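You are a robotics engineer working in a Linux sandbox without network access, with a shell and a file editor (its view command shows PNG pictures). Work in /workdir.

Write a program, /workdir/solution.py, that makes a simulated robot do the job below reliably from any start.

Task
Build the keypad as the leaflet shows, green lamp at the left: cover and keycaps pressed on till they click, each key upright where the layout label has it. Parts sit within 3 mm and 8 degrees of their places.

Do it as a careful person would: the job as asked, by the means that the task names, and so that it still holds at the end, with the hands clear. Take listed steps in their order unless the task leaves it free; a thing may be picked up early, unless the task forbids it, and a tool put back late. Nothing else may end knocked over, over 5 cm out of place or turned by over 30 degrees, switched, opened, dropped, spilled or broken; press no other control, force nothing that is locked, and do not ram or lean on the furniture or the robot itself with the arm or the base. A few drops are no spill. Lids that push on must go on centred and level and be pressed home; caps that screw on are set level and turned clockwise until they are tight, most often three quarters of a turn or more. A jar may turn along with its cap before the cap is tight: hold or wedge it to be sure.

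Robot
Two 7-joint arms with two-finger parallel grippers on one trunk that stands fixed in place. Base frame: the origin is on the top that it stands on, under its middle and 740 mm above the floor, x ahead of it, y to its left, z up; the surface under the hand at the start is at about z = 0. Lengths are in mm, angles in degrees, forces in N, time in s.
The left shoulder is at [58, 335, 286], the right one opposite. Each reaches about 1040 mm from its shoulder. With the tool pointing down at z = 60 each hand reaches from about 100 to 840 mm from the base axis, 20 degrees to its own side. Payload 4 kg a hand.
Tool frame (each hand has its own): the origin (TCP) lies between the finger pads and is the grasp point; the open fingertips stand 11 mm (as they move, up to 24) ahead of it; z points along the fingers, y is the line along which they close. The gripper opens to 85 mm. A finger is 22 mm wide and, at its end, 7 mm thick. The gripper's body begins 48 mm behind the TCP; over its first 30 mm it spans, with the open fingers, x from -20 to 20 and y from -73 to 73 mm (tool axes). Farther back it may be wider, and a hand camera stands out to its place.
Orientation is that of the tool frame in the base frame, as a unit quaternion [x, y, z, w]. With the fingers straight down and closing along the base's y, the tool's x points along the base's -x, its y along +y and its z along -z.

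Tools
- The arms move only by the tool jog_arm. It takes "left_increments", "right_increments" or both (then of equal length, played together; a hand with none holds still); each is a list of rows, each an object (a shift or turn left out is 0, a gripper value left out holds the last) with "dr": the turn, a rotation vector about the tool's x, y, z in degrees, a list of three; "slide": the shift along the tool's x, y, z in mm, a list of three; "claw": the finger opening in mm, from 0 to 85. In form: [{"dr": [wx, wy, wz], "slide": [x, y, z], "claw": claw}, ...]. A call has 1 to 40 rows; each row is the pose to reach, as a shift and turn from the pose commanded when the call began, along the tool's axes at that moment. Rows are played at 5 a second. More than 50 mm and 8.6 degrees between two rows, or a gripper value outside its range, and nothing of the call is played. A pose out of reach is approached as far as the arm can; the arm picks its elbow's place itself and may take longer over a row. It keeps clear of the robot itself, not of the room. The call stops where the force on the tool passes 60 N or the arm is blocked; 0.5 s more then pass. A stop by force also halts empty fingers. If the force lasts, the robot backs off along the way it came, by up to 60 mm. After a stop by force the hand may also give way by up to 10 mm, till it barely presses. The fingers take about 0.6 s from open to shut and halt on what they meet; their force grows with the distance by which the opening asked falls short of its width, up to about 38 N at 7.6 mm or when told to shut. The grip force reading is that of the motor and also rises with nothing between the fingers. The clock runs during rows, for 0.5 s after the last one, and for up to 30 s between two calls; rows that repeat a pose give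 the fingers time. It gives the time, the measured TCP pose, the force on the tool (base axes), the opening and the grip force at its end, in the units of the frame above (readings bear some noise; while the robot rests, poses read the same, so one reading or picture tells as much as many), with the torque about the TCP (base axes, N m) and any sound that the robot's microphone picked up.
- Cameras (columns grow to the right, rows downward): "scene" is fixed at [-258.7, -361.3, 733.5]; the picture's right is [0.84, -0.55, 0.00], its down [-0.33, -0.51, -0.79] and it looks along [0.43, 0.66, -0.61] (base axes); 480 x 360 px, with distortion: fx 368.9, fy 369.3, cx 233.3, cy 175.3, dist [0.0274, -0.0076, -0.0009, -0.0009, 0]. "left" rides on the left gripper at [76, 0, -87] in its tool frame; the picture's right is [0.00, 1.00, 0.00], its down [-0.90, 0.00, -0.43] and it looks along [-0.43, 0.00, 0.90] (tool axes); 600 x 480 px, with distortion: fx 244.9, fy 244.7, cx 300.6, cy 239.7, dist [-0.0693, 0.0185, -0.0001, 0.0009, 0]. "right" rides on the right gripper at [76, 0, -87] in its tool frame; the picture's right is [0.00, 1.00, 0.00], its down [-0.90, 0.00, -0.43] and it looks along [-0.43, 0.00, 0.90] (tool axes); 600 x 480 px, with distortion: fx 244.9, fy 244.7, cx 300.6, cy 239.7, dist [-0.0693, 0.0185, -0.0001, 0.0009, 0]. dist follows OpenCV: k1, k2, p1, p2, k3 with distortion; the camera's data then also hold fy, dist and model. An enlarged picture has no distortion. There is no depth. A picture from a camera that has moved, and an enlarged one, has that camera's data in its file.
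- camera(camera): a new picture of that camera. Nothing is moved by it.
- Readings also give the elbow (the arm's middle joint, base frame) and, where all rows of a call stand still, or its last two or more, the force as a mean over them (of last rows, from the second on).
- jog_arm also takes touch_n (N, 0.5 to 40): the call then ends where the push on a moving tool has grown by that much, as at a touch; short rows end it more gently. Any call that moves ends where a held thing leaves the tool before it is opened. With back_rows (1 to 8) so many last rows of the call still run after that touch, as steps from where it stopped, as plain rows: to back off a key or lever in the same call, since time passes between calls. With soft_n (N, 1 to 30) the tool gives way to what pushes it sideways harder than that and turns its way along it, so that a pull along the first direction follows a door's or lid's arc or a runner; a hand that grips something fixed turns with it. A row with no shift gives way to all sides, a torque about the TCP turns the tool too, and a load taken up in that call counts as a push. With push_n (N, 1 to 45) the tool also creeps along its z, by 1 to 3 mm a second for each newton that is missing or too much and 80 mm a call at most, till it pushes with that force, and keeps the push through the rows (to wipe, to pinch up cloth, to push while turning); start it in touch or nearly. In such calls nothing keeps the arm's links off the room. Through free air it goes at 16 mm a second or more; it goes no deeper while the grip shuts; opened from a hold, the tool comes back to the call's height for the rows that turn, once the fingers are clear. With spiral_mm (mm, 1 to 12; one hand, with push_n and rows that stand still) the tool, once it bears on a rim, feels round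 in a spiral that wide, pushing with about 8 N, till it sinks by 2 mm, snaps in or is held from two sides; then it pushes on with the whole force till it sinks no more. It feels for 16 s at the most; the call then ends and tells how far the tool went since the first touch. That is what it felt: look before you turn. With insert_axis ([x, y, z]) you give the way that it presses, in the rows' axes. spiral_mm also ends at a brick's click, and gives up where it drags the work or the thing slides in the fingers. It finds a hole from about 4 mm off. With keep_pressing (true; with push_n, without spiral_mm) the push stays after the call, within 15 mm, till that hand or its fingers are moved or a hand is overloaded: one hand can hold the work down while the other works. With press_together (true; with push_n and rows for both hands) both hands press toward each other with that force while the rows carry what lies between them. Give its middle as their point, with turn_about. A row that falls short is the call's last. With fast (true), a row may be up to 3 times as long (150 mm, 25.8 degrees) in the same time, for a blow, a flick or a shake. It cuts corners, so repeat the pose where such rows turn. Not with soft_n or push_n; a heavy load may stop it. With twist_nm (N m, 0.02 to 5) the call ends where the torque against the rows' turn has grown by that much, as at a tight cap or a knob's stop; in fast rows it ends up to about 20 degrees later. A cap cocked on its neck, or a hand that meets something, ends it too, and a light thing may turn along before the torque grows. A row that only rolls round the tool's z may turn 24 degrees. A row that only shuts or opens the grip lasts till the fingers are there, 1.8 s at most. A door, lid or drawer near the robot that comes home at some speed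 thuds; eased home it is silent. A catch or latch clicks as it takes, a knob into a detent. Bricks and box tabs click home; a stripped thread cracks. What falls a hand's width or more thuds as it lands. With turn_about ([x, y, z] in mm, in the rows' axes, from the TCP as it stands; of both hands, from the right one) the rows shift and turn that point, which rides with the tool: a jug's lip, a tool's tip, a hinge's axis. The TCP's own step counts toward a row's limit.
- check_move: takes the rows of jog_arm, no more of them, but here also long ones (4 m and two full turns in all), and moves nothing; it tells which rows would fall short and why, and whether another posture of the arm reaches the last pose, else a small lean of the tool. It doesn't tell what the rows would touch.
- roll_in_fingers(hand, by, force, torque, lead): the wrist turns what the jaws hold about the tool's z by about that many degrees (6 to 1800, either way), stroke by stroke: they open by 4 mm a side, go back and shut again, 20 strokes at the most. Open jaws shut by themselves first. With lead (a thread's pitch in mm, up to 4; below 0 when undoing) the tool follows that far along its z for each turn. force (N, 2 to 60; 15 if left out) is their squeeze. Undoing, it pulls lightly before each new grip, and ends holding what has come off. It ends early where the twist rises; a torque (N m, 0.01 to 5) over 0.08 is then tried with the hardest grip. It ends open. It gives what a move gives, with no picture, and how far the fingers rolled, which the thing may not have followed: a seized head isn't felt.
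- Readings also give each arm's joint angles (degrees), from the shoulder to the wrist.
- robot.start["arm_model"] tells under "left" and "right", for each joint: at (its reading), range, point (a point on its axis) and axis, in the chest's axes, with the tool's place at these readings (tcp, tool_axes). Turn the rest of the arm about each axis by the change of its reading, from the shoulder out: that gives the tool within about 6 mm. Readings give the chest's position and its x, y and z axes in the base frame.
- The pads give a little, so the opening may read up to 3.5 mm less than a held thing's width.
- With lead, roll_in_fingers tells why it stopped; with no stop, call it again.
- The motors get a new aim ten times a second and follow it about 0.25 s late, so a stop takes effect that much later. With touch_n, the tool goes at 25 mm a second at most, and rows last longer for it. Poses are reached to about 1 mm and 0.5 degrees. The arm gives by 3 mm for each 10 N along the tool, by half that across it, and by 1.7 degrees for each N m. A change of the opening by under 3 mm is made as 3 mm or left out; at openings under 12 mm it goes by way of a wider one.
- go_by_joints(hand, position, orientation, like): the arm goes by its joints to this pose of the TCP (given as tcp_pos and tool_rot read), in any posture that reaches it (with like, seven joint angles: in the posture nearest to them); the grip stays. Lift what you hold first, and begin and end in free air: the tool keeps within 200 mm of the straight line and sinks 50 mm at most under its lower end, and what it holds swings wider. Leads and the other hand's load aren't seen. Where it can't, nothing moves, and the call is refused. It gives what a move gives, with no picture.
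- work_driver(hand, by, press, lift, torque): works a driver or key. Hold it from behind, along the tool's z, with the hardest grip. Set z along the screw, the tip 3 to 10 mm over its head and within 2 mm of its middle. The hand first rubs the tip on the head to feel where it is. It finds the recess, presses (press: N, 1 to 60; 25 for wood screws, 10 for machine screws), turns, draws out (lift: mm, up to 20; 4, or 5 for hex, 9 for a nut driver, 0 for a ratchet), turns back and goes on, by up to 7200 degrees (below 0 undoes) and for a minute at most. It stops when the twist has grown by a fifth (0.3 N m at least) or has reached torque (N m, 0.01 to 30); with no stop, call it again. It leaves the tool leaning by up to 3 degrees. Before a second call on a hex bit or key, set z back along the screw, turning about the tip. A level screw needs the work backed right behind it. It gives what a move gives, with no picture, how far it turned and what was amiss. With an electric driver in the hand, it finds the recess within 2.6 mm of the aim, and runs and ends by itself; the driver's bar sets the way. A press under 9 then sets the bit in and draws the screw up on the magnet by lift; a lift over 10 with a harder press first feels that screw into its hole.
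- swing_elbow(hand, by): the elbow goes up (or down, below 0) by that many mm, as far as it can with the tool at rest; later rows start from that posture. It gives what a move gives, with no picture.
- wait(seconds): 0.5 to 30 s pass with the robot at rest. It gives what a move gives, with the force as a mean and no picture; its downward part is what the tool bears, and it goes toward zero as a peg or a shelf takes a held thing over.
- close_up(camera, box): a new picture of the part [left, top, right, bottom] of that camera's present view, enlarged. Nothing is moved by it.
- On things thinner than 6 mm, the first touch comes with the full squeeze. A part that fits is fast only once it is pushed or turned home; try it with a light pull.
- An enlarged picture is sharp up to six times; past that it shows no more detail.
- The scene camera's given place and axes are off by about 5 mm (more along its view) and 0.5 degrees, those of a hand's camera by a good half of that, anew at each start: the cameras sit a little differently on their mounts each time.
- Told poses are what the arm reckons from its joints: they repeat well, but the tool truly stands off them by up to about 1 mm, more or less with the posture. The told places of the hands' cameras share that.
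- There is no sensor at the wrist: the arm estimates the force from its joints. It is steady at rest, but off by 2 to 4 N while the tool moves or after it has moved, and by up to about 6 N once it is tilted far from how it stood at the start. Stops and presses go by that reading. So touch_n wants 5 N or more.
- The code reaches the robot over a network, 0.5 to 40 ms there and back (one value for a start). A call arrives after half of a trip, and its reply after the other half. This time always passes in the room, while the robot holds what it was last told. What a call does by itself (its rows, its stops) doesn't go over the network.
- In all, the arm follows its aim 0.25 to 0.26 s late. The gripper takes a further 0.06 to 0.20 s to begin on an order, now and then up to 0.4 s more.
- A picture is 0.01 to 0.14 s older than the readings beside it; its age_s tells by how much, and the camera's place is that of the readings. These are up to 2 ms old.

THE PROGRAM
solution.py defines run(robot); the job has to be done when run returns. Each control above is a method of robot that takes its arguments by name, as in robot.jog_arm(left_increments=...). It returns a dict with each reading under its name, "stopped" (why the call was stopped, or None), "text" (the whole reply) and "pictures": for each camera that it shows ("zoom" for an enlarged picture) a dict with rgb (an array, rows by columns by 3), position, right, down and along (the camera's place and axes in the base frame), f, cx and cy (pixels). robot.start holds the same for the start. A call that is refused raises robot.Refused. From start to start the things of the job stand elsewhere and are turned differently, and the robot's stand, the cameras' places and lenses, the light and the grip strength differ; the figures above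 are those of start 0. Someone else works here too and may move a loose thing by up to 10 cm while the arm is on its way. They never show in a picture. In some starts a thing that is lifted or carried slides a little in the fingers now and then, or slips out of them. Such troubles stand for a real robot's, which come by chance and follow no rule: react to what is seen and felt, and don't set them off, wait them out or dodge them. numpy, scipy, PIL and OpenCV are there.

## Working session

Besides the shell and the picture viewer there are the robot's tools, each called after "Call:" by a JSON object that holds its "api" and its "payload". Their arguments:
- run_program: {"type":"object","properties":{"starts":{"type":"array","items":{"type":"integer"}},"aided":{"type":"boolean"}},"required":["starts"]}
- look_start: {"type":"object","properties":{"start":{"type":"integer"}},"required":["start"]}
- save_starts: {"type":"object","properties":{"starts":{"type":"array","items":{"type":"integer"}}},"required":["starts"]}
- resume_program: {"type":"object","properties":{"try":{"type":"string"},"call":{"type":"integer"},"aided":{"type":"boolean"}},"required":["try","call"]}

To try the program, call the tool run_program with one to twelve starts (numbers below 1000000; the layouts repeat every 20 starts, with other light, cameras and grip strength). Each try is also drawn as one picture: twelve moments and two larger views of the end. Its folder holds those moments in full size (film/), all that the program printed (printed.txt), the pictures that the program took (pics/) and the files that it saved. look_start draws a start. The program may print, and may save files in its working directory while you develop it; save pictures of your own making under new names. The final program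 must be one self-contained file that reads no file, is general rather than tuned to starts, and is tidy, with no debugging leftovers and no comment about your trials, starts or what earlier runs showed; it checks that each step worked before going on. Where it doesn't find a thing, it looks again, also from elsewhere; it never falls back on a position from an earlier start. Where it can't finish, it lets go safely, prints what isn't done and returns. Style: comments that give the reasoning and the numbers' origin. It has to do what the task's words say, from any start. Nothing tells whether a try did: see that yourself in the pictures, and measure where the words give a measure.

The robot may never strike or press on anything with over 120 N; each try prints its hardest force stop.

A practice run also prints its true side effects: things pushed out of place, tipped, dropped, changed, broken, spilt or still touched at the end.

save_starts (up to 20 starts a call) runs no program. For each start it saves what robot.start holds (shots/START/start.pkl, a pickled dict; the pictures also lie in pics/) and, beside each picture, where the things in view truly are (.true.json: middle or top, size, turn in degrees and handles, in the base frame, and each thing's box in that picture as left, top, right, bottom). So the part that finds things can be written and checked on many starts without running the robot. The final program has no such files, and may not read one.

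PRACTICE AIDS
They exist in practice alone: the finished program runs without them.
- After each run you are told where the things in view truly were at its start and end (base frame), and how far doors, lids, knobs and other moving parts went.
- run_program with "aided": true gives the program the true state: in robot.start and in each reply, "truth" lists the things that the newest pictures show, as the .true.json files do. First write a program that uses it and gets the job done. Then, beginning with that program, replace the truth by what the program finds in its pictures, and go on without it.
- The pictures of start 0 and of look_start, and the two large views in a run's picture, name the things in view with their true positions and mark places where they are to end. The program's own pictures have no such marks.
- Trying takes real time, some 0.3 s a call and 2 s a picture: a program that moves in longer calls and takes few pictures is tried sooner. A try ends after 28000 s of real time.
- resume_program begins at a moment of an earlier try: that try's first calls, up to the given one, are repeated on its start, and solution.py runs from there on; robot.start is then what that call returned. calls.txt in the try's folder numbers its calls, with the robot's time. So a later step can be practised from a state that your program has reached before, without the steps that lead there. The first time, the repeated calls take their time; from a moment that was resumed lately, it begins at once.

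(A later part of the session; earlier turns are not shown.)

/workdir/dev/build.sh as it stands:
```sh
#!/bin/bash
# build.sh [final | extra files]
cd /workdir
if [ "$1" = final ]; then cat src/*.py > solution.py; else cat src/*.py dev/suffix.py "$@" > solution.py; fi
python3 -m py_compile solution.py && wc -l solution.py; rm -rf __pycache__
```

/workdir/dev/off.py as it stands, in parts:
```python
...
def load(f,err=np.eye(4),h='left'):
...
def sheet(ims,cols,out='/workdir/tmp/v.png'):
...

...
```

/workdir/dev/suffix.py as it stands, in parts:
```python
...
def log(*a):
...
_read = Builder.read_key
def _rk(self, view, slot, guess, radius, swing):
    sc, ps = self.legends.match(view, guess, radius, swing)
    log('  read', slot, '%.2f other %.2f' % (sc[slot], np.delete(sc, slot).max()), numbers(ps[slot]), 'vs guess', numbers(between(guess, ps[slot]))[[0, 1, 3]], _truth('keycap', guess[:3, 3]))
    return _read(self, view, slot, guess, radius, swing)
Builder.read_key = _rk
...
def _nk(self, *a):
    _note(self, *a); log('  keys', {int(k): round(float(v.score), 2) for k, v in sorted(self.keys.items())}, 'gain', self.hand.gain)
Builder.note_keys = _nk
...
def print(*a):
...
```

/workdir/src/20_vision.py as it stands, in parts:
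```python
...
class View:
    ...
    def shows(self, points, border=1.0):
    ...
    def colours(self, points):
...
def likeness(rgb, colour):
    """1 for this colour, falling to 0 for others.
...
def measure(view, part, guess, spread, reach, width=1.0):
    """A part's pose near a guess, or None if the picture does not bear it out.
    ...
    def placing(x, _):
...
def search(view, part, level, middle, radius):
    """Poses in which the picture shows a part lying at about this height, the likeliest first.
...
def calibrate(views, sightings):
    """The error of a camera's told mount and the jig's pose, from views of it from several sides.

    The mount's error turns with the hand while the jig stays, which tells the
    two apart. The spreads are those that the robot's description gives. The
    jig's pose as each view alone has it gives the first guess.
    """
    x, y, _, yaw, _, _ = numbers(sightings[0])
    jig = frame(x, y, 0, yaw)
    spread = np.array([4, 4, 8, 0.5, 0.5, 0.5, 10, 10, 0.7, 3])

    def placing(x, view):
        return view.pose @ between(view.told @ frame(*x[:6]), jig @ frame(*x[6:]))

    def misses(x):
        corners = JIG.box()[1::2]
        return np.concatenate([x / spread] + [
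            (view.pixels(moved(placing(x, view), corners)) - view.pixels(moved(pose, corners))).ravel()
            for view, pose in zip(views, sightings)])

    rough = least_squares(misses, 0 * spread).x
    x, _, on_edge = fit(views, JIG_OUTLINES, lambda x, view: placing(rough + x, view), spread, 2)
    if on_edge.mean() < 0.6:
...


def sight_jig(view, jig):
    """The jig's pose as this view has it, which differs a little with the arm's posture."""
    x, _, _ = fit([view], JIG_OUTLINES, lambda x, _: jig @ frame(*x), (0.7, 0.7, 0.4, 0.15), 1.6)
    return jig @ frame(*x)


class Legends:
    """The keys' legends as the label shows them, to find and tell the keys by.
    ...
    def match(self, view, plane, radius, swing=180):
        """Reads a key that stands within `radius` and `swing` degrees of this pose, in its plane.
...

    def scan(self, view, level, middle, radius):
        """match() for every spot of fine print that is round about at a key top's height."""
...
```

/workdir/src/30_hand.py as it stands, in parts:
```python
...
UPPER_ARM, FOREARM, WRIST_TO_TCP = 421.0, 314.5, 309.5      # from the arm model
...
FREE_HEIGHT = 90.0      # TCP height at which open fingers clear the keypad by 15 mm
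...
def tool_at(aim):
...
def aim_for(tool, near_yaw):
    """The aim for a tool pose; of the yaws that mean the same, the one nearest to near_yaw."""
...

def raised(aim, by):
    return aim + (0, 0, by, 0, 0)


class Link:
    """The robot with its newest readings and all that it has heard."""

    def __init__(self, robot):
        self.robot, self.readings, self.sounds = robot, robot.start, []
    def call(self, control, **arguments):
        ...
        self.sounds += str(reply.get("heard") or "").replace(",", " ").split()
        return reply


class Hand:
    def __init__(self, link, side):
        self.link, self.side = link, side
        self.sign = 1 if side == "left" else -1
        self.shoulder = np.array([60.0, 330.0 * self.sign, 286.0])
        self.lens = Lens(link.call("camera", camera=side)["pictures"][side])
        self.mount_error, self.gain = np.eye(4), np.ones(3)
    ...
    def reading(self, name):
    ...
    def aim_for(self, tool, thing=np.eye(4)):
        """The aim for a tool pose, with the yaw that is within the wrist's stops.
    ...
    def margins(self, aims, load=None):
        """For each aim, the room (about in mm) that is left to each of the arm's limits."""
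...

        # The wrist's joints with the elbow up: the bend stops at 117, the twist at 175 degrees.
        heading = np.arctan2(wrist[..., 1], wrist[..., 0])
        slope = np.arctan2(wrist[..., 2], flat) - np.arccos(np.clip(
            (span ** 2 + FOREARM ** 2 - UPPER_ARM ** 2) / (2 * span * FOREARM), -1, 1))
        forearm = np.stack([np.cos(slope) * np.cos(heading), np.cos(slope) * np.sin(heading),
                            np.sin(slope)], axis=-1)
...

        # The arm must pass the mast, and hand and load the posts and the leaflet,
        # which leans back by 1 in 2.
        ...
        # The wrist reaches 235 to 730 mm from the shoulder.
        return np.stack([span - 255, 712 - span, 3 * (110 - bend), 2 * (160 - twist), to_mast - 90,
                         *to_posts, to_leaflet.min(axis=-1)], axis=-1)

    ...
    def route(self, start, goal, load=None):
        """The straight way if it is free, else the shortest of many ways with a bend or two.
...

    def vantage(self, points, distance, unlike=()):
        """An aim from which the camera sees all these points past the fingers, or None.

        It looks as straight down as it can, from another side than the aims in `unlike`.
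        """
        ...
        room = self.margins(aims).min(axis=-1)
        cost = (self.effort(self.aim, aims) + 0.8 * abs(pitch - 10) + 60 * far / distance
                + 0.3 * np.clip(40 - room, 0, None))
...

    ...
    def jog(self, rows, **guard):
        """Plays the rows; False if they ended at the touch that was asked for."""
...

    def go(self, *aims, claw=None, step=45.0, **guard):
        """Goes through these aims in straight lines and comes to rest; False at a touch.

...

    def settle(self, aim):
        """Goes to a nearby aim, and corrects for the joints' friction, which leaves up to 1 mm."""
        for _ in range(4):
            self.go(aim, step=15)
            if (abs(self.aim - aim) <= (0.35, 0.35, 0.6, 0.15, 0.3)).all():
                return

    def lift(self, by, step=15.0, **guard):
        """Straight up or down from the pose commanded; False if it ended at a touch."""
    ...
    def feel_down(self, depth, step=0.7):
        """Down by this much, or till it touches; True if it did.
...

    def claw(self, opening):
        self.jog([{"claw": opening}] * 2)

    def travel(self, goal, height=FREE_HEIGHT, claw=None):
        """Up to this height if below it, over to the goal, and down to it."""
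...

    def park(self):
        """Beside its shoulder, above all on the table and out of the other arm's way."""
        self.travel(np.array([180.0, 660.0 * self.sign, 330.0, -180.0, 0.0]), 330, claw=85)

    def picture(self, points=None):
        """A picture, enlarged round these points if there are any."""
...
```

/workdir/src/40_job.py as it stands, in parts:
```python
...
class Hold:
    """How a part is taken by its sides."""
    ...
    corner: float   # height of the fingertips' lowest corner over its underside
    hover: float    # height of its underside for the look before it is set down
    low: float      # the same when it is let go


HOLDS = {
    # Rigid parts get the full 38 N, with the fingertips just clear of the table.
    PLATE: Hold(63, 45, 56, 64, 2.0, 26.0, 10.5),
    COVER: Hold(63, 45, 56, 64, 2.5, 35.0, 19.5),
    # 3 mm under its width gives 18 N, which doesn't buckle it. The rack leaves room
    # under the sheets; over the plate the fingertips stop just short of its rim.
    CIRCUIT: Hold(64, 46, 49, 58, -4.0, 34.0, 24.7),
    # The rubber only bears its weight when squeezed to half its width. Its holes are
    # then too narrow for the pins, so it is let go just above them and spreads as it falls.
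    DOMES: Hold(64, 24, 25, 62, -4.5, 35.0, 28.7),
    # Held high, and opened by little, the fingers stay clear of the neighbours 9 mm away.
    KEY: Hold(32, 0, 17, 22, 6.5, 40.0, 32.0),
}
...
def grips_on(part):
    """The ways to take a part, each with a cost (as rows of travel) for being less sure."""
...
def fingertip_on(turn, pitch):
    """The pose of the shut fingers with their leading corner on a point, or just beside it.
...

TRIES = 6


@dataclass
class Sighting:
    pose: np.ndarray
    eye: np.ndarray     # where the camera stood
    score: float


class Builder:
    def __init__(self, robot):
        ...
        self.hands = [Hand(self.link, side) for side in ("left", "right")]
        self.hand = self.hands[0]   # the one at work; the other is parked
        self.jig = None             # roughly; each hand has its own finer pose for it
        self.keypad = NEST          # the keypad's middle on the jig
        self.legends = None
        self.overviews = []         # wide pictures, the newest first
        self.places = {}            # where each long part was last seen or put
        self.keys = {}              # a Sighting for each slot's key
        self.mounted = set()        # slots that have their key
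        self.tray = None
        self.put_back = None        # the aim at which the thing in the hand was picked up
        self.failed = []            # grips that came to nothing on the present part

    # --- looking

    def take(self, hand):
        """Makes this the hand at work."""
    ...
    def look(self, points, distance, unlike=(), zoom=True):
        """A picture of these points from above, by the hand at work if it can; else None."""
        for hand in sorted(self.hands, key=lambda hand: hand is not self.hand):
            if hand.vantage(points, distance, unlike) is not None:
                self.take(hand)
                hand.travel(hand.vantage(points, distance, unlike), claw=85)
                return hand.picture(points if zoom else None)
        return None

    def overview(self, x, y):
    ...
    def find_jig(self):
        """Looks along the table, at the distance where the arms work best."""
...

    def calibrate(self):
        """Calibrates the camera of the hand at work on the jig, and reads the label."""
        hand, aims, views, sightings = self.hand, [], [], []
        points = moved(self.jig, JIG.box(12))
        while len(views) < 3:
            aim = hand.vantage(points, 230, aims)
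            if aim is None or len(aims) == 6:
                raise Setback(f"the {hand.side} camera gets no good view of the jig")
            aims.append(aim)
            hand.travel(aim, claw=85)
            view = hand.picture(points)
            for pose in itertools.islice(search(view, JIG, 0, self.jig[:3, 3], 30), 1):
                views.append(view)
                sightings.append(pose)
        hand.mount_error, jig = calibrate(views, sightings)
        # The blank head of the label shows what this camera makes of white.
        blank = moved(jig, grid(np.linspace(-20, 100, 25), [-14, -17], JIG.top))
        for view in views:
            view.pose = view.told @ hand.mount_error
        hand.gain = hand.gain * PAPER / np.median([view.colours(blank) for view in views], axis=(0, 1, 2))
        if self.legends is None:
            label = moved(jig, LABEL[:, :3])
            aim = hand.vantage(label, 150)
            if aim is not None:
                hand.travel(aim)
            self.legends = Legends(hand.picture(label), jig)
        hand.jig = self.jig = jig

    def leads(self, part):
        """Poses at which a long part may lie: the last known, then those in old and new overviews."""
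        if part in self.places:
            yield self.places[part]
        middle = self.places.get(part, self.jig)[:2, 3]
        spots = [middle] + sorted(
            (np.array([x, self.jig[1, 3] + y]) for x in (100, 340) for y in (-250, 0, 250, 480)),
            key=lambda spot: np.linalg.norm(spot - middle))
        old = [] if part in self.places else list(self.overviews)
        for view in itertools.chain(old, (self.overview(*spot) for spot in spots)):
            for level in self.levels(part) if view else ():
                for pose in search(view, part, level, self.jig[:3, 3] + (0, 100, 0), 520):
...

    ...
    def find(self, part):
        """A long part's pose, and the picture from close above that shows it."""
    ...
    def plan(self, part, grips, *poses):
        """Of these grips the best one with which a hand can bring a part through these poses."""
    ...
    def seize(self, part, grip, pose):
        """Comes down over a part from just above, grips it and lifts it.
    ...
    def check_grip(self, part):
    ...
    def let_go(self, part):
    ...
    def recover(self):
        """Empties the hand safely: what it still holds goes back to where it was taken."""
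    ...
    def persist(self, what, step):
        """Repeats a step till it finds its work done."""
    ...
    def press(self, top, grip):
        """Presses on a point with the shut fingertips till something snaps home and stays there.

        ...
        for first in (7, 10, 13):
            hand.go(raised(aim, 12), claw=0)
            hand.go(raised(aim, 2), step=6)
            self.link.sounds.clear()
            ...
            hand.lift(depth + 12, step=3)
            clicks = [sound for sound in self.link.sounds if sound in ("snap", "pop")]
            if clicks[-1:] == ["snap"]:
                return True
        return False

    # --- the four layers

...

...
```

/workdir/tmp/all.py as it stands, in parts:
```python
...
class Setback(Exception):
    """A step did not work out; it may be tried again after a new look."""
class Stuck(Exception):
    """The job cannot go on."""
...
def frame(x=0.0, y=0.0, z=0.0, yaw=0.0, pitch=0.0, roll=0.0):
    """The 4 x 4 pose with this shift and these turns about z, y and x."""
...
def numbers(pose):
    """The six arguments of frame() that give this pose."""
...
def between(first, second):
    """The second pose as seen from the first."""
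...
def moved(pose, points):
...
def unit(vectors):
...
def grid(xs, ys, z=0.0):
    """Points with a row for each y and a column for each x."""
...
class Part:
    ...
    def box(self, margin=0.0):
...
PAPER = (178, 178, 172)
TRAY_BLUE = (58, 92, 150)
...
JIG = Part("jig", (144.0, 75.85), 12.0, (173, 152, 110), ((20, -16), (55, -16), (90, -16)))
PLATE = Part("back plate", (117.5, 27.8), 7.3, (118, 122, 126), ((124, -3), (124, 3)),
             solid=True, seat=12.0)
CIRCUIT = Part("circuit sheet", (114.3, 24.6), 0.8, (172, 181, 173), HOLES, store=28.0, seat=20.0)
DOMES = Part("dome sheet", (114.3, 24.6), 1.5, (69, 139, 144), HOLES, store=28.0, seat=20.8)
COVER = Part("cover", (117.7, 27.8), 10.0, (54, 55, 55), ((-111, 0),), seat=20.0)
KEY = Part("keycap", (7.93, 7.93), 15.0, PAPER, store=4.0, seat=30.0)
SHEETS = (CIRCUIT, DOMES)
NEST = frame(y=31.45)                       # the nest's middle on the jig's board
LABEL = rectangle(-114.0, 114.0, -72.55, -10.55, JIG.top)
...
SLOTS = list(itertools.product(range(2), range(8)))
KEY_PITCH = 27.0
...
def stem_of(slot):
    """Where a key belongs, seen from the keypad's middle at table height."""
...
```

```bash
cd /workdir && python3 - <<'EOF'
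def sub(f, pairs):
    s=open(f).read()
    for a,b in pairs:
        assert s.count(a)==1,(f,a,s.count(a))
        s=s.replace(a,b)
    open(f,'w').write(s)
def cut(f,start,end,new):
    s=open(f).read(); a=s.index(start); b=s.index(end,a) if end else len(s)
    open(f,'w').write(s[:a]+new+s[b:])

# ---- vision
sub('src/20_vision.py',[
('''(0.7, 0.7, 0.4, 0.15), 1.6)''','''(1.2, 1.2, 0.5, 0.2), 2.6)'''),
('''    jig's pose as each view alone has it gives the first guess.''','''    first guess comes from the jig's pose as each of the first views alone has it.'''),
('''placing(rough + x, view), spread, 2)''','''placing(rough + x, view), spread, 2.6)'''),
])
cut('src/20_vision.py','    def scan(self',None,'''    def scan(self, view, floor):
        """match() for every spot of fine print over this grid of points, 0.7 mm apart."""
        tops = floor + (0, 0, KEY.top)
        grey = np.log(view.colours(tops).mean(axis=-1) + 20)
        strokes = np.abs(cv2.GaussianBlur(grey, (0, 0), 0.7) - cv2.GaussianBlur(grey, (0, 0), 2.0))
        busy = cv2.GaussianBlur(strokes, (0, 0), 6.0)
        spots = (busy == maximum_filter(busy, 17)) & (busy > 0.012)
        shown = view.shows(tops[spots], border=10)
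        busiest = np.argsort(-busy[spots][shown])[:70]
        return [self.match(view, frame(*spot), 6.0) for spot in floor[spots][shown][busiest]]


''')

# ---- hand
sub('src/30_hand.py',[
('''        heading = np.arctan2(wrist[..., 1], wrist[..., 0])
        slope = np.arctan2(wrist[..., 2], flat) - np.arccos(np.clip(
            (span ** 2 + FOREARM ** 2 - UPPER_ARM ** 2) / (2 * span * FOREARM), -1, 1))
''','''        heading, rise = np.arctan2(wrist[..., 1], wrist[..., 0]), np.arctan2(wrist[..., 2], flat)
        slope = rise - corner_angle(span, FOREARM, UPPER_ARM)
'''),
('''        # The arm must pass the mast,''','''        # Near the upright, the upper arm's two turning joints line up and may swap their parts.
        lean = 90 - np.degrees(rise + corner_angle(span, UPPER_ARM, FOREARM))

        # The arm must pass the mast,'''),
('''        return np.stack([span - 255, 712 - span, 3 * (110 - bend), 2 * (160 - twist), to_mast - 90,
                         *to_posts, to_leaflet.min(axis=-1)], axis=-1)''',
'''        return np.stack([span - 255, 712 - span, 3 * (110 - bend), 2 * (160 - twist), 5 * (lean - 10),
                         to_mast - 90, *to_posts, to_leaflet.min(axis=-1)], axis=-1)'''),
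('''def raised(aim, by):
    return aim + (0, 0, by, 0, 0)
''','''def raised(aim, by):
    return aim + (0, 0, by, 0, 0)


def corner_angle(first, second, opposite):
    """The angle between two sides of a triangle, in radians."""
    return np.arccos(np.clip((first ** 2 + second ** 2 - opposite ** 2) / (2 * first * second), -1, 1))
'''),
('''    def vantage(self, points, distance, unlike=()):''','''    def vantage(self, points, distance, unlike=(), lean=10):'''),
('''        It looks as straight down as it can, from another side than the aims in `unlike`.''',
 '''        It looks from another side than the aims in `unlike`, and if it can at the
        pitch `lean`: at 10 degrees it looks straight down.'''),
('''0.8 * abs(pitch - 10)''','''0.8 * abs(pitch - lean)'''),
('''np.array([180.0, 660.0 * self.sign, 330.0, -180.0, 0.0]), 330, claw=85)''','''np.array([200.0, 730.0 * self.sign, 300.0, -180.0, 0.0]), 200, claw=85)'''),
])
cut('src/30_hand.py','    def go(self','    def settle','''    def path(self, aims, step):
        """A row's aim for every `step` mm or 8 degrees on straight lines through these aims."""
        path = [self.aim]
        for aim in aims:
            way = aim - path[-1]
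            count = max(np.linalg.norm(way[:3]) / step, np.linalg.norm(way[3:]) / 8)
            path += list(np.linspace(path[-1], aim, int(count) + 2)[1:])
        return path[1:]

    def follow(self, path, claw=None, **guard):
        """Plays a path and comes to rest; False at a touch.

        Rows count from the pose last commanded. Taking the measured pose for
        that makes every call correct what the last one missed.
        """
        rows, tool = [], self.tool
        for aim in [*path, path[-1]]:
            shift = between(tool, tool_at(aim))
            turn = Rotation.from_matrix(shift[:3, :3]).as_rotvec(degrees=True)
            rows.append({"slide": shift[:3, 3].tolist(), "dr": turn.tolist(),
                         **({} if claw is None else {"claw": claw})})
        if not self.jog(rows, **guard):
            return False
        if abs(self.aim - path[-1]).max() > 6:
            raise Setback(f"the {self.side} arm fell short of its aim")
        return True

    def go(self, *aims, claw=None, step=15.0, **guard):
        """A short move through these aims; False at a touch."""
        return self.follow(self.path(aims, step), claw, **guard)

''')
sub('src/30_hand.py',[('''            self.go(aim, step=15)
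''','''            self.go(aim)
''')])
cut('src/30_hand.py','    def travel(self','    def park','''    def raise_elbow(self):
        """The elbow drifts sideways on long ways; the arm's reach is reckoned with it on top."""
        tool = self.tool
        axis = unit(tool[:3, 3] - WRIST_TO_TCP * tool[:3, 2] - self.shoulder)
        elbow, top = (unit(np.cross(axis, way)) for way in (self.reading("elbow") - self.shoulder, (0, 0, 1)))
        if elbow @ top < np.cos(np.radians(12)):
            self.link.call("swing_elbow", hand=self.side, by=300)

    def travel(self, goal, height=FREE_HEIGHT, claw=None):
        """Up to this height if below it, over to the goal, and down to it."""
        start, end = self.aim, goal.copy()
        start[2], end[2] = max(start[2], height), max(end[2], height)
        way = self.route(start, end)
        if way is None:
            raise Setback(f"there is no free way for the {self.side} arm")
        path = self.path([*way, goal], 45)
        for leg in np.array_split(path, len(path) // 14 + 1):
            if self.aim[2] > height - 3:
                self.raise_elbow()
            self.follow(leg, claw)
        self.raise_elbow()

''')

# ---- job
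sub('src/40_job.py',[
('''    hover: float    # height of its underside for the look before it is set down
    low: float      # the same when it is let go
''','''    looks: tuple    # heights of its underside for the looks before it is set down
    low: float      # the same when it is let go
'''),
('Hold(63, 45, 56, 64, 2.0, 26.0, 10.5)','Hold(63, 45, 56, 64, 2.0, (31, 21), 10.5)'),
('Hold(63, 45, 56, 64, 2.5, 35.0, 19.5)','Hold(63, 45, 56, 64, 2.5, (40, 30), 19.5)'),
('Hold(64, 46, 49, 58, -4.0, 34.0, 24.7)','Hold(64, 46, 49, 58, -4.0, (40, 29.5), 24.7)'),
('Hold(64, 24, 25, 62, -4.5, 35.0, 28.7)','Hold(64, 24, 25, 62, -4.5, (40, 28.7), 28.7)'),
('Hold(32, 0, 17, 22, 6.5, 40.0, 32.0)','Hold(32, 0, 17, 22, 6.5, (41,), 32.0)'),
('''TRIES = 6


@dataclass
class Sighting:
    pose: np.ndarray
    eye: np.ndarray     # where the camera stood
    score: float

''','''TRIES = 10

'''),
('''# a Sighting for each slot's key''','''# the same for each slot's key'''),
('''            if hand.vantage(points, distance, unlike) is not None:
                self.take(hand)
                hand.travel(hand.vantage(points, distance, unlike), claw=85)
                return hand.picture(points if zoom else None)
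''','''            if hand.vantage(points, distance, unlike) is not None:
                self.take(hand)
                hand.travel(hand.vantage(points, distance, unlike), claw=85)
                return hand.picture(points if zoom else None)
'''),
])
cut('src/40_job.py','    def calibrate(self):','    def leads','''    def calibrate(self):
        """Calibrates the camera of the hand at work on the jig, and reads the label."""
        hand, aims, views, sightings = self.hand, [], [], []

        def view_of(points, distance, lean):
            aim = hand.vantage(points, distance, aims, lean)
            if aim is None:
                return None
            aims.append(aim)
            hand.travel(aim, claw=85)
            return hand.picture(points)

        while len(views) < 3:
            view = view_of(moved(self.jig, JIG.box(12)), 230, 10) if len(aims) < 6 else None
            if view is None:
                raise Setback(f"the {hand.side} camera gets no good view of the jig")
            pose = measure(view, JIG, self.jig, (10, 10, 6, 3, 1, 1), 10)
            for pose in [pose] if pose is not None else search(view, JIG, 0, self.jig[:3, 3], 30):
                views.append(view)
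                sightings.append(pose)
                self.jig = frame(*pose[:2, 3], 0, numbers(pose)[3])
                break
        # Close, leaning views of its two ends tell the camera's turn from the jig's.
        for end in (-1, 1):
            view = view_of(moved(self.jig, grid([70 * end, 155 * end], [-85, 85], JIG.top)).reshape(-1, 3), 130, -16)
            views += [view] if view else []
        hand.mount_error, jig = calibrate(views, sightings)
        # The blank head of the label shows what this camera makes of white.
        blank = moved(jig, grid(np.linspace(-20, 100, 25), [-14, -17], JIG.top))
        for view in views:
            view.pose = view.told @ hand.mount_error
        white = np.median([view.colours(blank) for view in views[:3]], axis=(0, 1, 2))
        hand.gain = hand.gain * PAPER / white
        if self.legends is None:
            aims.clear()
            self.legends = Legends(view_of(moved(jig, LABEL[:, :3]), 150, 10) or views[0], jig)
        hand.jig = self.jig = jig

''')
sub('src/40_job.py',[
('''            hand.go(raised(aim, 12), claw=0)
            hand.go(raised(aim, 2), step=6)''','''            hand.go(raised(aim, 12), claw=0)
            hand.go(raised(aim, 2), step=6)'''),
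('''            clicks = [sound for sound in self.link.sounds if sound in ("snap", "pop")]
            if clicks[-1:] == ["snap"]:
                return True
''','''            if self.link.latched:
                return True
'''),
])
sub('src/30_hand.py',[('''        return reply


class Hand:''','''        return reply

    @property
    def latched(self):
        """Whether something was heard to snap home, and not to pop out again."""
        return [sound for sound in self.sounds if sound in ("snap", "pop")][-1:] == ["snap"]


class Hand:''')])
cut('src/40_job.py','    # --- the four layers',None,'''    def fingertip_over(self, top, pitches):
        """Brings the shut fingertips 20 mm over a pose on the jig; gives their pose on it."""
        hand, grip = self.plan(KEY, [(abs(pitch), fingertip_on(turn, pitch))
                                     for turn in (0, 90, 180, 270) for pitch in pitches], self.jig @ top)
        self.take(hand)
        hand.travel(raised(hand.aim_for(hand.jig @ top @ grip), 20), claw=0)
        return grip

    # --- the four layers

    def offset(self, part):
        """Looks at a long part: its pose, and frame()'s numbers for how it lies off its place."""
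        pose, view = self.find(part)
        seat = sight_jig(view, self.hand.jig) @ self.keypad @ frame(z=part.seat)
        return pose, numbers(between(seat, pose))

    def lay(self, part):
        """One look at a long part: True if it is in its place, else it is brought there."""
        pose, off = self.offset(part)
        # Hung up on a pin or a guide, a part is 3 mm high on average, or tilted.
        if (abs(off) < (2.2, 2.2, 2.0, 1.5, 0.8, 3.5)).all():
            # The cover's skirt has to go round the dome sheet, which has 1 mm of play on the
            # pins. Set down on its edge, the cover snaps home but pops up again.
            share = {CIRCUIT: 0, DOMES: 0.65}.get(part, 1)
            self.keypad = self.keypad @ frame(share * off[0], share * off[1], 0, share * off[3])
            return True
        if part in SHEETS and (abs(off[:4]) < (12, 12, 10, 5)).all():
            self.coax(part, off)
            return False
        hand, grip = self.plan(part, grips_on(part), pose, self.jig @ self.keypad @ frame(z=part.seat))
        self.take(hand)
        self.failed.append(grip)
        hand.travel(raised(hand.aim_for(pose @ grip), 24), claw=HOLDS[part].wide)
        view = hand.picture(moved(pose, part.box(15)))
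        pose = measure(view, part, pose, (4, 4, 2, 2, 1, 1), 5)
        if pose is None:
            raise Setback(f"the {part.name} is no longer where it was")
        self.set_down(part, self.seize(part, grip, pose))
        return False

    def set_down(self, part, grip):
        """Carries a long part to its place, and lowers it from look to look."""
        hand, hold = self.hand, HOLDS[part]
        width = hold.held / 49 if part is DOMES else 1.0
        jig = hand.jig
        hand.travel(hand.aim_for(jig @ self.keypad @ frame(z=hold.looks[0]) @ grip))
        for height in hold.looks:
            place = self.keypad @ frame(z=height)
            for _ in range(3):
                was = hand.aim_for(jig @ place @ grip, np.linalg.inv(grip))
                if abs(was - hand.aim).max() > 2:
                    hand.go(was)
                self.check_grip(part)
                view = hand.picture(moved(jig @ place, part.box(30)))
                pose = measure(view, part, view.tool @ np.linalg.inv(grip), (4, 2, 3, 2, 3, 2),
                               8 if part in SHEETS else 6, width)
                if pose is None:
                    raise Setback(f"the {part.name} is not seen in the fingers")
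                view.blinds.append((pose, *part.box(2)[[0, -1]]))
                jig, grip = sight_jig(view, jig), between(pose, view.tool)
                aim = hand.aim_for(jig @ place @ grip, np.linalg.inv(grip))
                if abs(aim - was).max() < 2:
                    break
        hand.settle(aim)
        if hold.low < height:
            hand.feel_down(height - hold.low + hand.aim[2] - aim[2])
        self.let_go(part)
        self.places[part] = jig @ self.keypad @ frame(z=part.seat)
        hand.lift(15, step=5)

    def coax(self, sheet, off):
        """Slides a sheet that hangs on its pins toward its place with a fingertip, till it falls in.

        Lying on the plate it is too thin to be picked up again. If it is turned, the
        finger goes on the end that is further off, between four domes.
        """
        lying = self.keypad @ frame(*off[:2], sheet.seat + off[2], off[3])
        x = 0 if abs(off[3]) < 0.4 else 3 * KEY_PITCH * np.sign(off[1] * off[3])
        top = lying @ frame(x, 0, sheet.top)
        grip = self.fingertip_over(top, [0])
        hand = self.hand
        way = hand.jig[:3, :3] @ ((moved(self.keypad, (x, 0, 0)) - top[:3, 3]) * (1, 1, 0))
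        hand.settle(raised(hand.aim_for(hand.jig @ top @ grip), 8))
        hand.feel_down(12)
        way += 2.5 * unit(way)      # the finger's play between the domes, and the arm's give
        slides = np.outer([0, *np.linspace(0, 1, 12)], way @ hand.tool[:3, :3])
        hand.jog([{"slide": slide.tolist()} for slide in slides], push_n=4)
        hand.lift(20, step=5)

    def close_cover(self):
        top = self.keypad @ frame(z=COVER.seat + COVER.top + 1)
        grip = self.fingertip_over(top, (-10, 10, -20, 20, -30, 30))
        if not self.press(self.hand.jig @ top, grip):
            raise Setback("the cover did not click and stay")
        return True

    # --- the keys

    def find_tray(self):
        """The middle of the largest patch of the tray's blue beside the jig."""
        points = moved(self.jig, grid(np.arange(-480, 480, 6.0), np.arange(-300, 300, 6.0), KEY.store))
        x, y, _ = self.jig[:3, 3]
        for view in itertools.chain(list(self.overviews),
                                    (self.overview(x, y + side) for side in (-300, 300))):
            if view:
                blue = likeness(view.colours(points), TRAY_BLUE) * view.shows(points)
                share = cv2.blur(blue, (41, 41))
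                middle = points[np.unravel_index(cv2.GaussianBlur(share, (0, 0), 3).argmax(), share.shape)]
                corners = middle + grid([-120, 120], [-120, 120])
                if share.max() > 0.2 and view.shows(corners).all():
                    return middle
        return self.jig[:3, 3]

    def floor_round(self, spot):
        """A grid of points at the height at which a loose key would stand on each."""
        ticks = np.arange(-170, 170, 0.7)
        floor = grid(spot[0] + ticks, spot[1] + ticks, KEY.store)
        for pose, part, level in ((self.jig, JIG, JIG.top), (self.jig @ self.keypad, COVER, KEY.seat + 1)):
            floor[(abs(moved(np.linalg.inv(pose), floor)[..., :2]) < part.half).all(axis=-1), 2] = level
        return floor

    def find_key(self, slot):
        """Looks for a slot's key, from two sides because of gloss, and notes all keys that it sees."""
        if self.tray is None:
            self.tray = self.find_tray()
        last = self.keys.pop(slot)[:3, 3] if slot in self.keys else self.tray
        spots = [last, self.tray, self.jig[:3, 3]] + [
            last + 190 * frame(yaw=turn)[:3, 0] for turn in range(0, 360, 60)]
        for spot in spots:
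            aims = []
            for _ in range(2):
                view = self.look(grid([-115, 115], [-115, 115], 19).reshape(-1, 3) + (*spot[:2], 0), 250, aims)
                if view is None:
                    break
                aims.append(self.hand.aim)
                self.note_keys(view, spot)
                if slot in self.keys:
                    return
        raise Stuck("a keycap was not found standing upright")

    def note_keys(self, view, spot):
        found = self.legends.scan(view, self.floor_round(spot))
        if not found:
            return
        scores = np.array([agreement - doubt for agreement, doubt, _ in found])
        for index, slot in zip(*linear_sum_assignment(scores, maximize=True)):
            if scores[index, slot] > max(0.7, scores[index].max() - 0.02):
                self.keys[slot] = found[index][2][slot]

    def read_key(self, view, slot, guess, radius, swing, known=True):
        """The pose of a slot's key near a guess, or None.

        A legend agrees by 0.7 or more even under gloss, other things by 0.5 at the
        most. Gloss can hide colour and bar, so they don't count for a `known` key.
        """
        agreement, doubt, poses = self.legends.match(view, guess, radius, swing)
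        scores = agreement - (0 if known else doubt)
        return poses[slot] if scores[slot] > max(0.58, scores.max() - 0.03) else None

    def bring_key(self, slot, grip):
        """Takes a slot's key and leaves it resting on its stem."""
        hand, hold = self.hand, HOLDS[KEY]
        hand.travel(raised(hand.aim_for(self.keys[slot] @ grip), 20), claw=hold.wide)
        view = hand.picture(moved(self.keys[slot], KEY.box(14)))
        pose = self.read_key(view, slot, self.keys[slot], 8, 18, known=False)
        if pose is None:
            self.find_key(slot)
            raise Setback("the keycap is not seen where it was")
        grip = self.seize(KEY, grip, pose)

        seat = hand.jig @ self.keypad @ stem_of(slot)
        hover = seat @ frame(z=hold.looks[0] - KEY.seat)
        hand.travel(hand.aim_for(hover @ grip))
        self.check_grip(KEY)
        view = hand.picture(moved(hover, KEY.box(14)))
        pose = self.read_key(view, slot, view.tool @ np.linalg.inv(grip), 6, 12)
        if pose is None:
            raise Setback("the keycap is not seen in the fingers")
        low = raised(hand.aim_for(hover @ between(pose, view.tool)), hold.low - hold.looks[0])
        hand.settle(raised(low, 7))
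        self.link.sounds.clear()
        # The socket takes the stem from 2 mm off. Further off, the key bears on
        # the stem's top 4 mm too early, and has to feel its way on.
        if hand.feel_down(hand.aim[2] - low[2]) and hand.aim[2] > low[2] + 1.5:
            hand.feel_round()
            if hand.aim[2] > low[2] + 3:
                raise Setback("the keycap does not go onto its stem")
        self.let_go(KEY)
        self.keys[slot] = seat @ frame(z=1)
        hand.lift(18, step=6)

    def mount(self, slot):
        """Brings a slot's key if it is not on its stem yet, looks at it there and presses it home."""
        if slot not in self.keys:
            self.find_key(slot)
        place = self.keypad @ stem_of(slot)
        hand, grip = self.plan(KEY, grips_on(KEY), self.keys[slot], self.jig @ place)
        if hand is not self.hand:
            self.take(hand)
            return False
        self.failed.append(grip)
        seat = hand.jig @ place
        if (abs(numbers(between(seat, self.keys[slot]))[:4]) > (4, 4, 4, 10)).any():
            self.bring_key(slot, grip)
        else:
            hand.travel(raised(hand.aim_for(seat @ grip), 20), claw=HOLDS[KEY].loose)
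        pose = self.read_key(hand.picture(moved(seat, KEY.box(14))), slot, seat @ frame(z=1), 6, 12)
        if pose is None or np.linalg.norm(between(seat, pose)[:2, 3]) > 4:
            self.find_key(slot)
            raise Setback("the keycap is not seen on its stem")
        _, _, _, turn, pitch = aim_for(grip, 0)
        if not self.press(seat @ frame(z=KEY.top + 1), fingertip_on(90 * round(turn / 90), pitch)):
            raise Setback("the keycap did not click and stay")
        return True

    def check_keys(self):
        """The slots whose key is not seen upright in its place."""
        wrong, aims = list(range(len(SLOTS))), []
        while wrong and len(aims) < 3:
            view = self.look(moved(self.jig @ self.keypad @ frame(z=KEY.seat), COVER.box(10)), 150, aims)
            aims.append(self.hand.aim)
            keypad = sight_jig(view, self.hand.jig) @ self.keypad
            wrong = [slot for slot in wrong
                     if self.read_key(view, slot, keypad @ stem_of(slot), 3, 6, known=False) is None]
        return wrong

    def steps(self):
        """The leaflet's steps: a name and a function for persist() each."""
        yield "calibrating on the jig", lambda: self.calibrate() is None
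        for part in (PLATE, CIRCUIT, DOMES, COVER):
            yield f"laying the {part.name}", lambda part=part: self.lay(part)
        yield "pressing the cover on", self.close_cover
        # Snapping home draws the cover up to 1.5 mm aside, and the stems with it.
        yield "checking the cover", lambda: self.lay(COVER)
        for slot, (row, column) in enumerate(SLOTS):
            yield f"key {column + 1} of the {('far', 'near')[row]} row", lambda slot=slot: self.mount(slot)


def run(robot):
    builder = Builder(robot)
    step = "finding the jig"
    try:
        builder.hands[1].park()
        builder.find_jig()
        for step, work in builder.steps():
            builder.persist(step, work)
        wrong = builder.check_keys()
        print(f"Not seen in their places: keys {wrong}" if wrong else "The keypad is built.")
    except (Stuck, Setback) as reason:
        print(f"Stopped: {reason}. Not done: {step}, and all that follows it.")
    try:
        builder.recover()
        builder.hand.park()
    except Setback as reason:
        print(f"The hand is not parked: {reason}")
''')
sub('src/40_job.py',[
('''        self.mounted = set()        # slots that have their key
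''',''),
('''        hand = self.hand
        aim = hand.aim_for(top @ grip)
        for first in (7, 10, 13):
            hand.go(raised(aim, 12), claw=0)
            hand.go(raised(aim, 2), step=6)
            self.link.sounds.clear()
            depth = first
            hand.lift(-2 - depth, step=1.5)
            while "snap" not in self.link.sounds and hand.reading("force")[2] < 44 and depth < 20:
''','''        hand = self.hand
        aim = hand.aim_for(top @ grip)
        for depth in (7, 10, 13):
            hand.go(raised(aim, 12), claw=0)
            hand.go(raised(aim, 2), step=6)
            hand.lift(-2 - depth, step=1.5)
            while not self.link.latched and hand.reading("force")[2] < 44 and depth < 20:
'''),
('''        self.failed = []
        for _ in range(TRIES):''','''        self.failed = []
        self.link.sounds.clear()
        for _ in range(TRIES):'''),
('''        hand.settle(raised(low, 7))
        self.link.sounds.clear()
''','''        hand.settle(raised(low, 7))
'''),
])
sub('src/30_hand.py',[('''    def claw(self, opening):''','''    def feel_round(self):
        """Feels in a spiral for the place where what is held sinks in, pushing with 8 N."""
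        reply = self.link.call("jog_arm", **{f"{self.side}_increments": [{}] * 2},
                               push_n=8, spiral_mm=5, insert_axis=(-self.tool[2, :3]).tolist())
        if "left the tool" in (reply["stopped"] or ""):
            raise Setback(reply["stopped"])

    def claw(self, opening):''')])
sub('dev/suffix.py',[
('''def _rk(self, view, slot, guess, radius, swing):
    sc, ps = self.legends.match(view, guess, radius, swing)
    log('  read', slot, '%.2f other %.2f' % (sc[slot], np.delete(sc, slot).max()),''','''def _rk(self, view, slot, guess, radius, swing, known=True):
    sc, db, ps = self.legends.match(view, guess, radius, swing)
    if not known: sc = sc - db
    log('  read', slot, '%.2f other %.2f' % (sc[slot], np.delete(sc, slot).max()),'''),
('return _read(self, view, slot, guess, radius, swing)','return _read(self, view, slot, guess, radius, swing, known)'),
("{int(k): round(float(v.score), 2) for k, v in sorted(self.keys.items())}","{int(k): numbers(v)[:4].round().astype(int).tolist() for k, v in sorted(self.keys.items())}"),
])
EOF
dev/build.sh
cat > tmp/e2.py <<'EOF'
import sys,re,json; sys.path.insert(0,'/workdir/dev')
from off import *
class R:
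    Refused=Exception
    def __init__(s,d): s.start=d
    def camera(s,camera): return {'pictures':s.start['pictures']}
for s in range(20):
    d=pickle.load(open('/workdir/shots/%d/start.pkl'%s,'rb')); b=Builder(R(d))
    T={}
    for f in glob.glob('/workdir/shots/%d/pics/*.true.json'%s):
        j=json.load(open(f)); j=j if isinstance(j,list) else j.get('things',j)
        for t in j: T.setdefault(t['name'],{})[tuple(t['centre'])]=t
    dome=list(T['rubber dome sheet'].values())[0]['centre'] if 'rubber dome sheet' in T else None
    ys=[634,534,484,584,584,285,684,234,834,834,634,634,584,384,534,584,85,684,684,534]
    nest=frame(275 if s in (0,7,8,9,14) else 325,ys[s]-296,0,-90); b.jig=nest@np.linalg.inv(NEST)
    for h in b.hands: h.leaflet=nest[0,3]+155
    def can(pts,dist,lean=10): return ''.join(h.side[0] if h.vantage(pts,dist,lean=lean) is not None else '-' for h in b.hands)
    out=['ov '+' '.join(can(grid([x-110,x+110],[y-250,y+250]).reshape(-1,3),400) for x,y in ((280,330),(280,-30),(280,680),(100,nest[1,3]+250))),'jig '+can(moved(b.jig,JIG.box(12)),230)]
    for name,part in (('keypad back plate',PLATE),('keypad circuit sheet',CIRCUIT),('rubber dome sheet',DOMES),('keypad cover',COVER)):
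        for t in T.get(name,{}).values():
            p=frame(*t['centre'][:2],part.store,t['yaw'])
            try: h,g=b.plan(part,grips_on(part),p,nest@frame(z=part.seat)); pl='%s%d'%(h.side[0],round(aim_for(g,0)[4]))
            except Setback: pl='NONE'
            out.append('%s %s %s'%(part.name[:3],can(moved(p,part.box(22)),170),pl))
    ks=list(T.get('keycap',{}).values()); pls=[]
    for t in ks:
        try: h,g=b.plan(KEY,grips_on(KEY),frame(*t['centre'][:2],4,t['yaw']),nest@stem_of(np.random.randint(16))); pls.append('%s%d'%(h.side[0],round(aim_for(g,0)[4])))
        except Setback: pls.append('NONE')
    c=np.mean([t['centre'] for t in ks],axis=0) if ks else np.zeros(3)
    print(s,' | '.join(out),'tray',can(grid([-115,115],[-115,115],19).reshape(-1,3)+(*c[:2],0),250),dict(zip(*[x.tolist() for x in np.unique(pls,return_counts=True)])),'margin0',[h.margins(h.aim).min().round() for h in b.hands])
EOF
python3 tmp/e2.py
```

```text
1476 solution.py
0 ov lr lr l- l- | jig lr | bac l- l-20 | cir l- l-20 | dom l- l-20 | cov lr l-20 tray lr {'l-12': 11, 'l10': 1} margin0 [np.float64(37.0), np.float64(54.0)]
1 ov lr lr l- -- | jig lr | bac l- l-20 | cir l- l-20 | dom l- l-20 | cov lr l-20 tray lr {'l-12': 11, 'l10': 1} margin0 [np.float64(-11.0), np.float64(43.0)]
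2 ov lr lr l- -- | jig lr | cir l- l-20 | dom l- l-20 | cov lr l-20 tray lr {'l-12': 13} margin0 [np.float64(-31.0), np.float64(11.0)]
3 ov lr lr l- l- | jig lr | bac l- l-20 | cir l- l-20 | dom l- l-20 | cov lr l-20 tray lr {'l-12': 12} margin0 [np.float64(-2.0), np.float64(49.0)]
4 ov lr lr l- l- | jig lr | bac l- l-20 | cir l- l-20 | dom l- l-20 | cov lr l-20 tray lr {'l-12': 12} margin0 [np.float64(4.0), np.float64(59.0)]
5 ov lr lr l- -r | jig lr | bac lr l-20 | cir lr l-20 | dom lr l-20 | cov lr l-20 tray l- {'l-12': 5, 'l10': 4, 'l20': 2, 'r-32': 1} margin0 [np.float64(30.0), np.float64(34.0)]
6 ov lr lr l- l- | jig l- | bac l- l-20 | cir l- l-20 | dom l- l-20 | cov lr l-20 tray lr {'l-12': 12} margin0 [np.float64(35.0), np.float64(63.0)]
7 ov lr lr l- -r | jig lr | bac lr r-20 | cir lr l-20 | dom lr l-20 | cov lr l-20 tray l- {'l-12': 2, 'l10': 5, 'l20': 3, 'r-32': 2} margin0 [np.float64(53.0), np.float64(42.0)]
8 ov lr lr l- l- | jig l- | bac l- l-12 | cir l- l-12 | dom l- l-12 | cov l- l-20 tray lr {'l-12': 7, 'l-22': 3, 'l10': 2} margin0 [np.float64(-5.0), np.float64(60.0)]
9 ov lr lr l- l- | jig l- | bac l- l-4 | cir l- l-12 | dom l- l-12 | cov l- l-20 tray lr {'l-12': 7, 'l-22': 4, 'l10': 1} margin0 [np.float64(40.0), np.float64(58.0)]
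10 ov lr lr l- l- | jig lr | bac l- l-20 | cir l- l-20 | dom l- l-20 | cov lr l-20 tray lr {'l-12': 12} margin0 [np.float64(25.0), np.float64(60.0)]
11 ov lr lr l- l- | jig lr | cir l- l-20 | dom l- l-20 | cov lr l-20 tray lr {'l-12': 13} margin0 [np.float64(27.0), np.float64(57.0)]
12 ov lr lr l- l- | jig lr | bac l- l-20 | cir l- l-20 | dom l- l-20 | cov lr l-20 tray lr {'l-12': 12} margin0 [np.float64(10.0), np.float64(58.0)]
13 ov lr lr l- -- | jig lr | cir lr l-20 | dom l- l-20 | cov lr l-20 tray lr {'l-12': 10, 'l10': 3} margin0 [np.float64(59.0), np.float64(-5.0)]
14 ov lr lr l- -- | jig lr | bac l- NONE | cir l- l-20 | dom l- l-12 | cov lr l-20 tray lr {'l-12': 12} margin0 [np.float64(-5.0), np.float64(57.0)]
15 ov lr lr l- l- | jig lr | bac l- l-20 | cir l- l-20 | dom l- l-20 | cov lr l-20 tray lr {'l-12': 12} margin0 [np.float64(16.0), np.float64(59.0)]
16 ov lr lr l- lr | jig lr | cir lr l-20 | dom lr l-20 | cov lr l-20 tray lr {'l20': 2, 'l30': 4, 'r-12': 4, 'r10': 3} margin0 [np.float64(16.0), np.float64(18.0)]
17 ov lr lr l- l- | jig l- | bac l- l-20 | cir l- l-20 | dom l- l-20 | cov lr l-20 tray lr {'l-12': 12} margin0 [np.float64(16.0), np.float64(54.0)]
18 ov lr lr l- l- | jig l- | bac l- l-20 | cir l- l-20 | dom l- l-20 | cov lr l-20 tray lr {'l-12': 11, 'l10': 1} margin0 [np.float64(42.0), np.float64(60.0)]
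19 ov lr lr l- -- | jig lr | bac l- l-20 | cir l- l-20 | dom l- l-20 | cov lr l-20 tray lr {'l-12': 4, 'l10': 8} margin0 [np.float64(-41.0), np.float64(20.0)]
```

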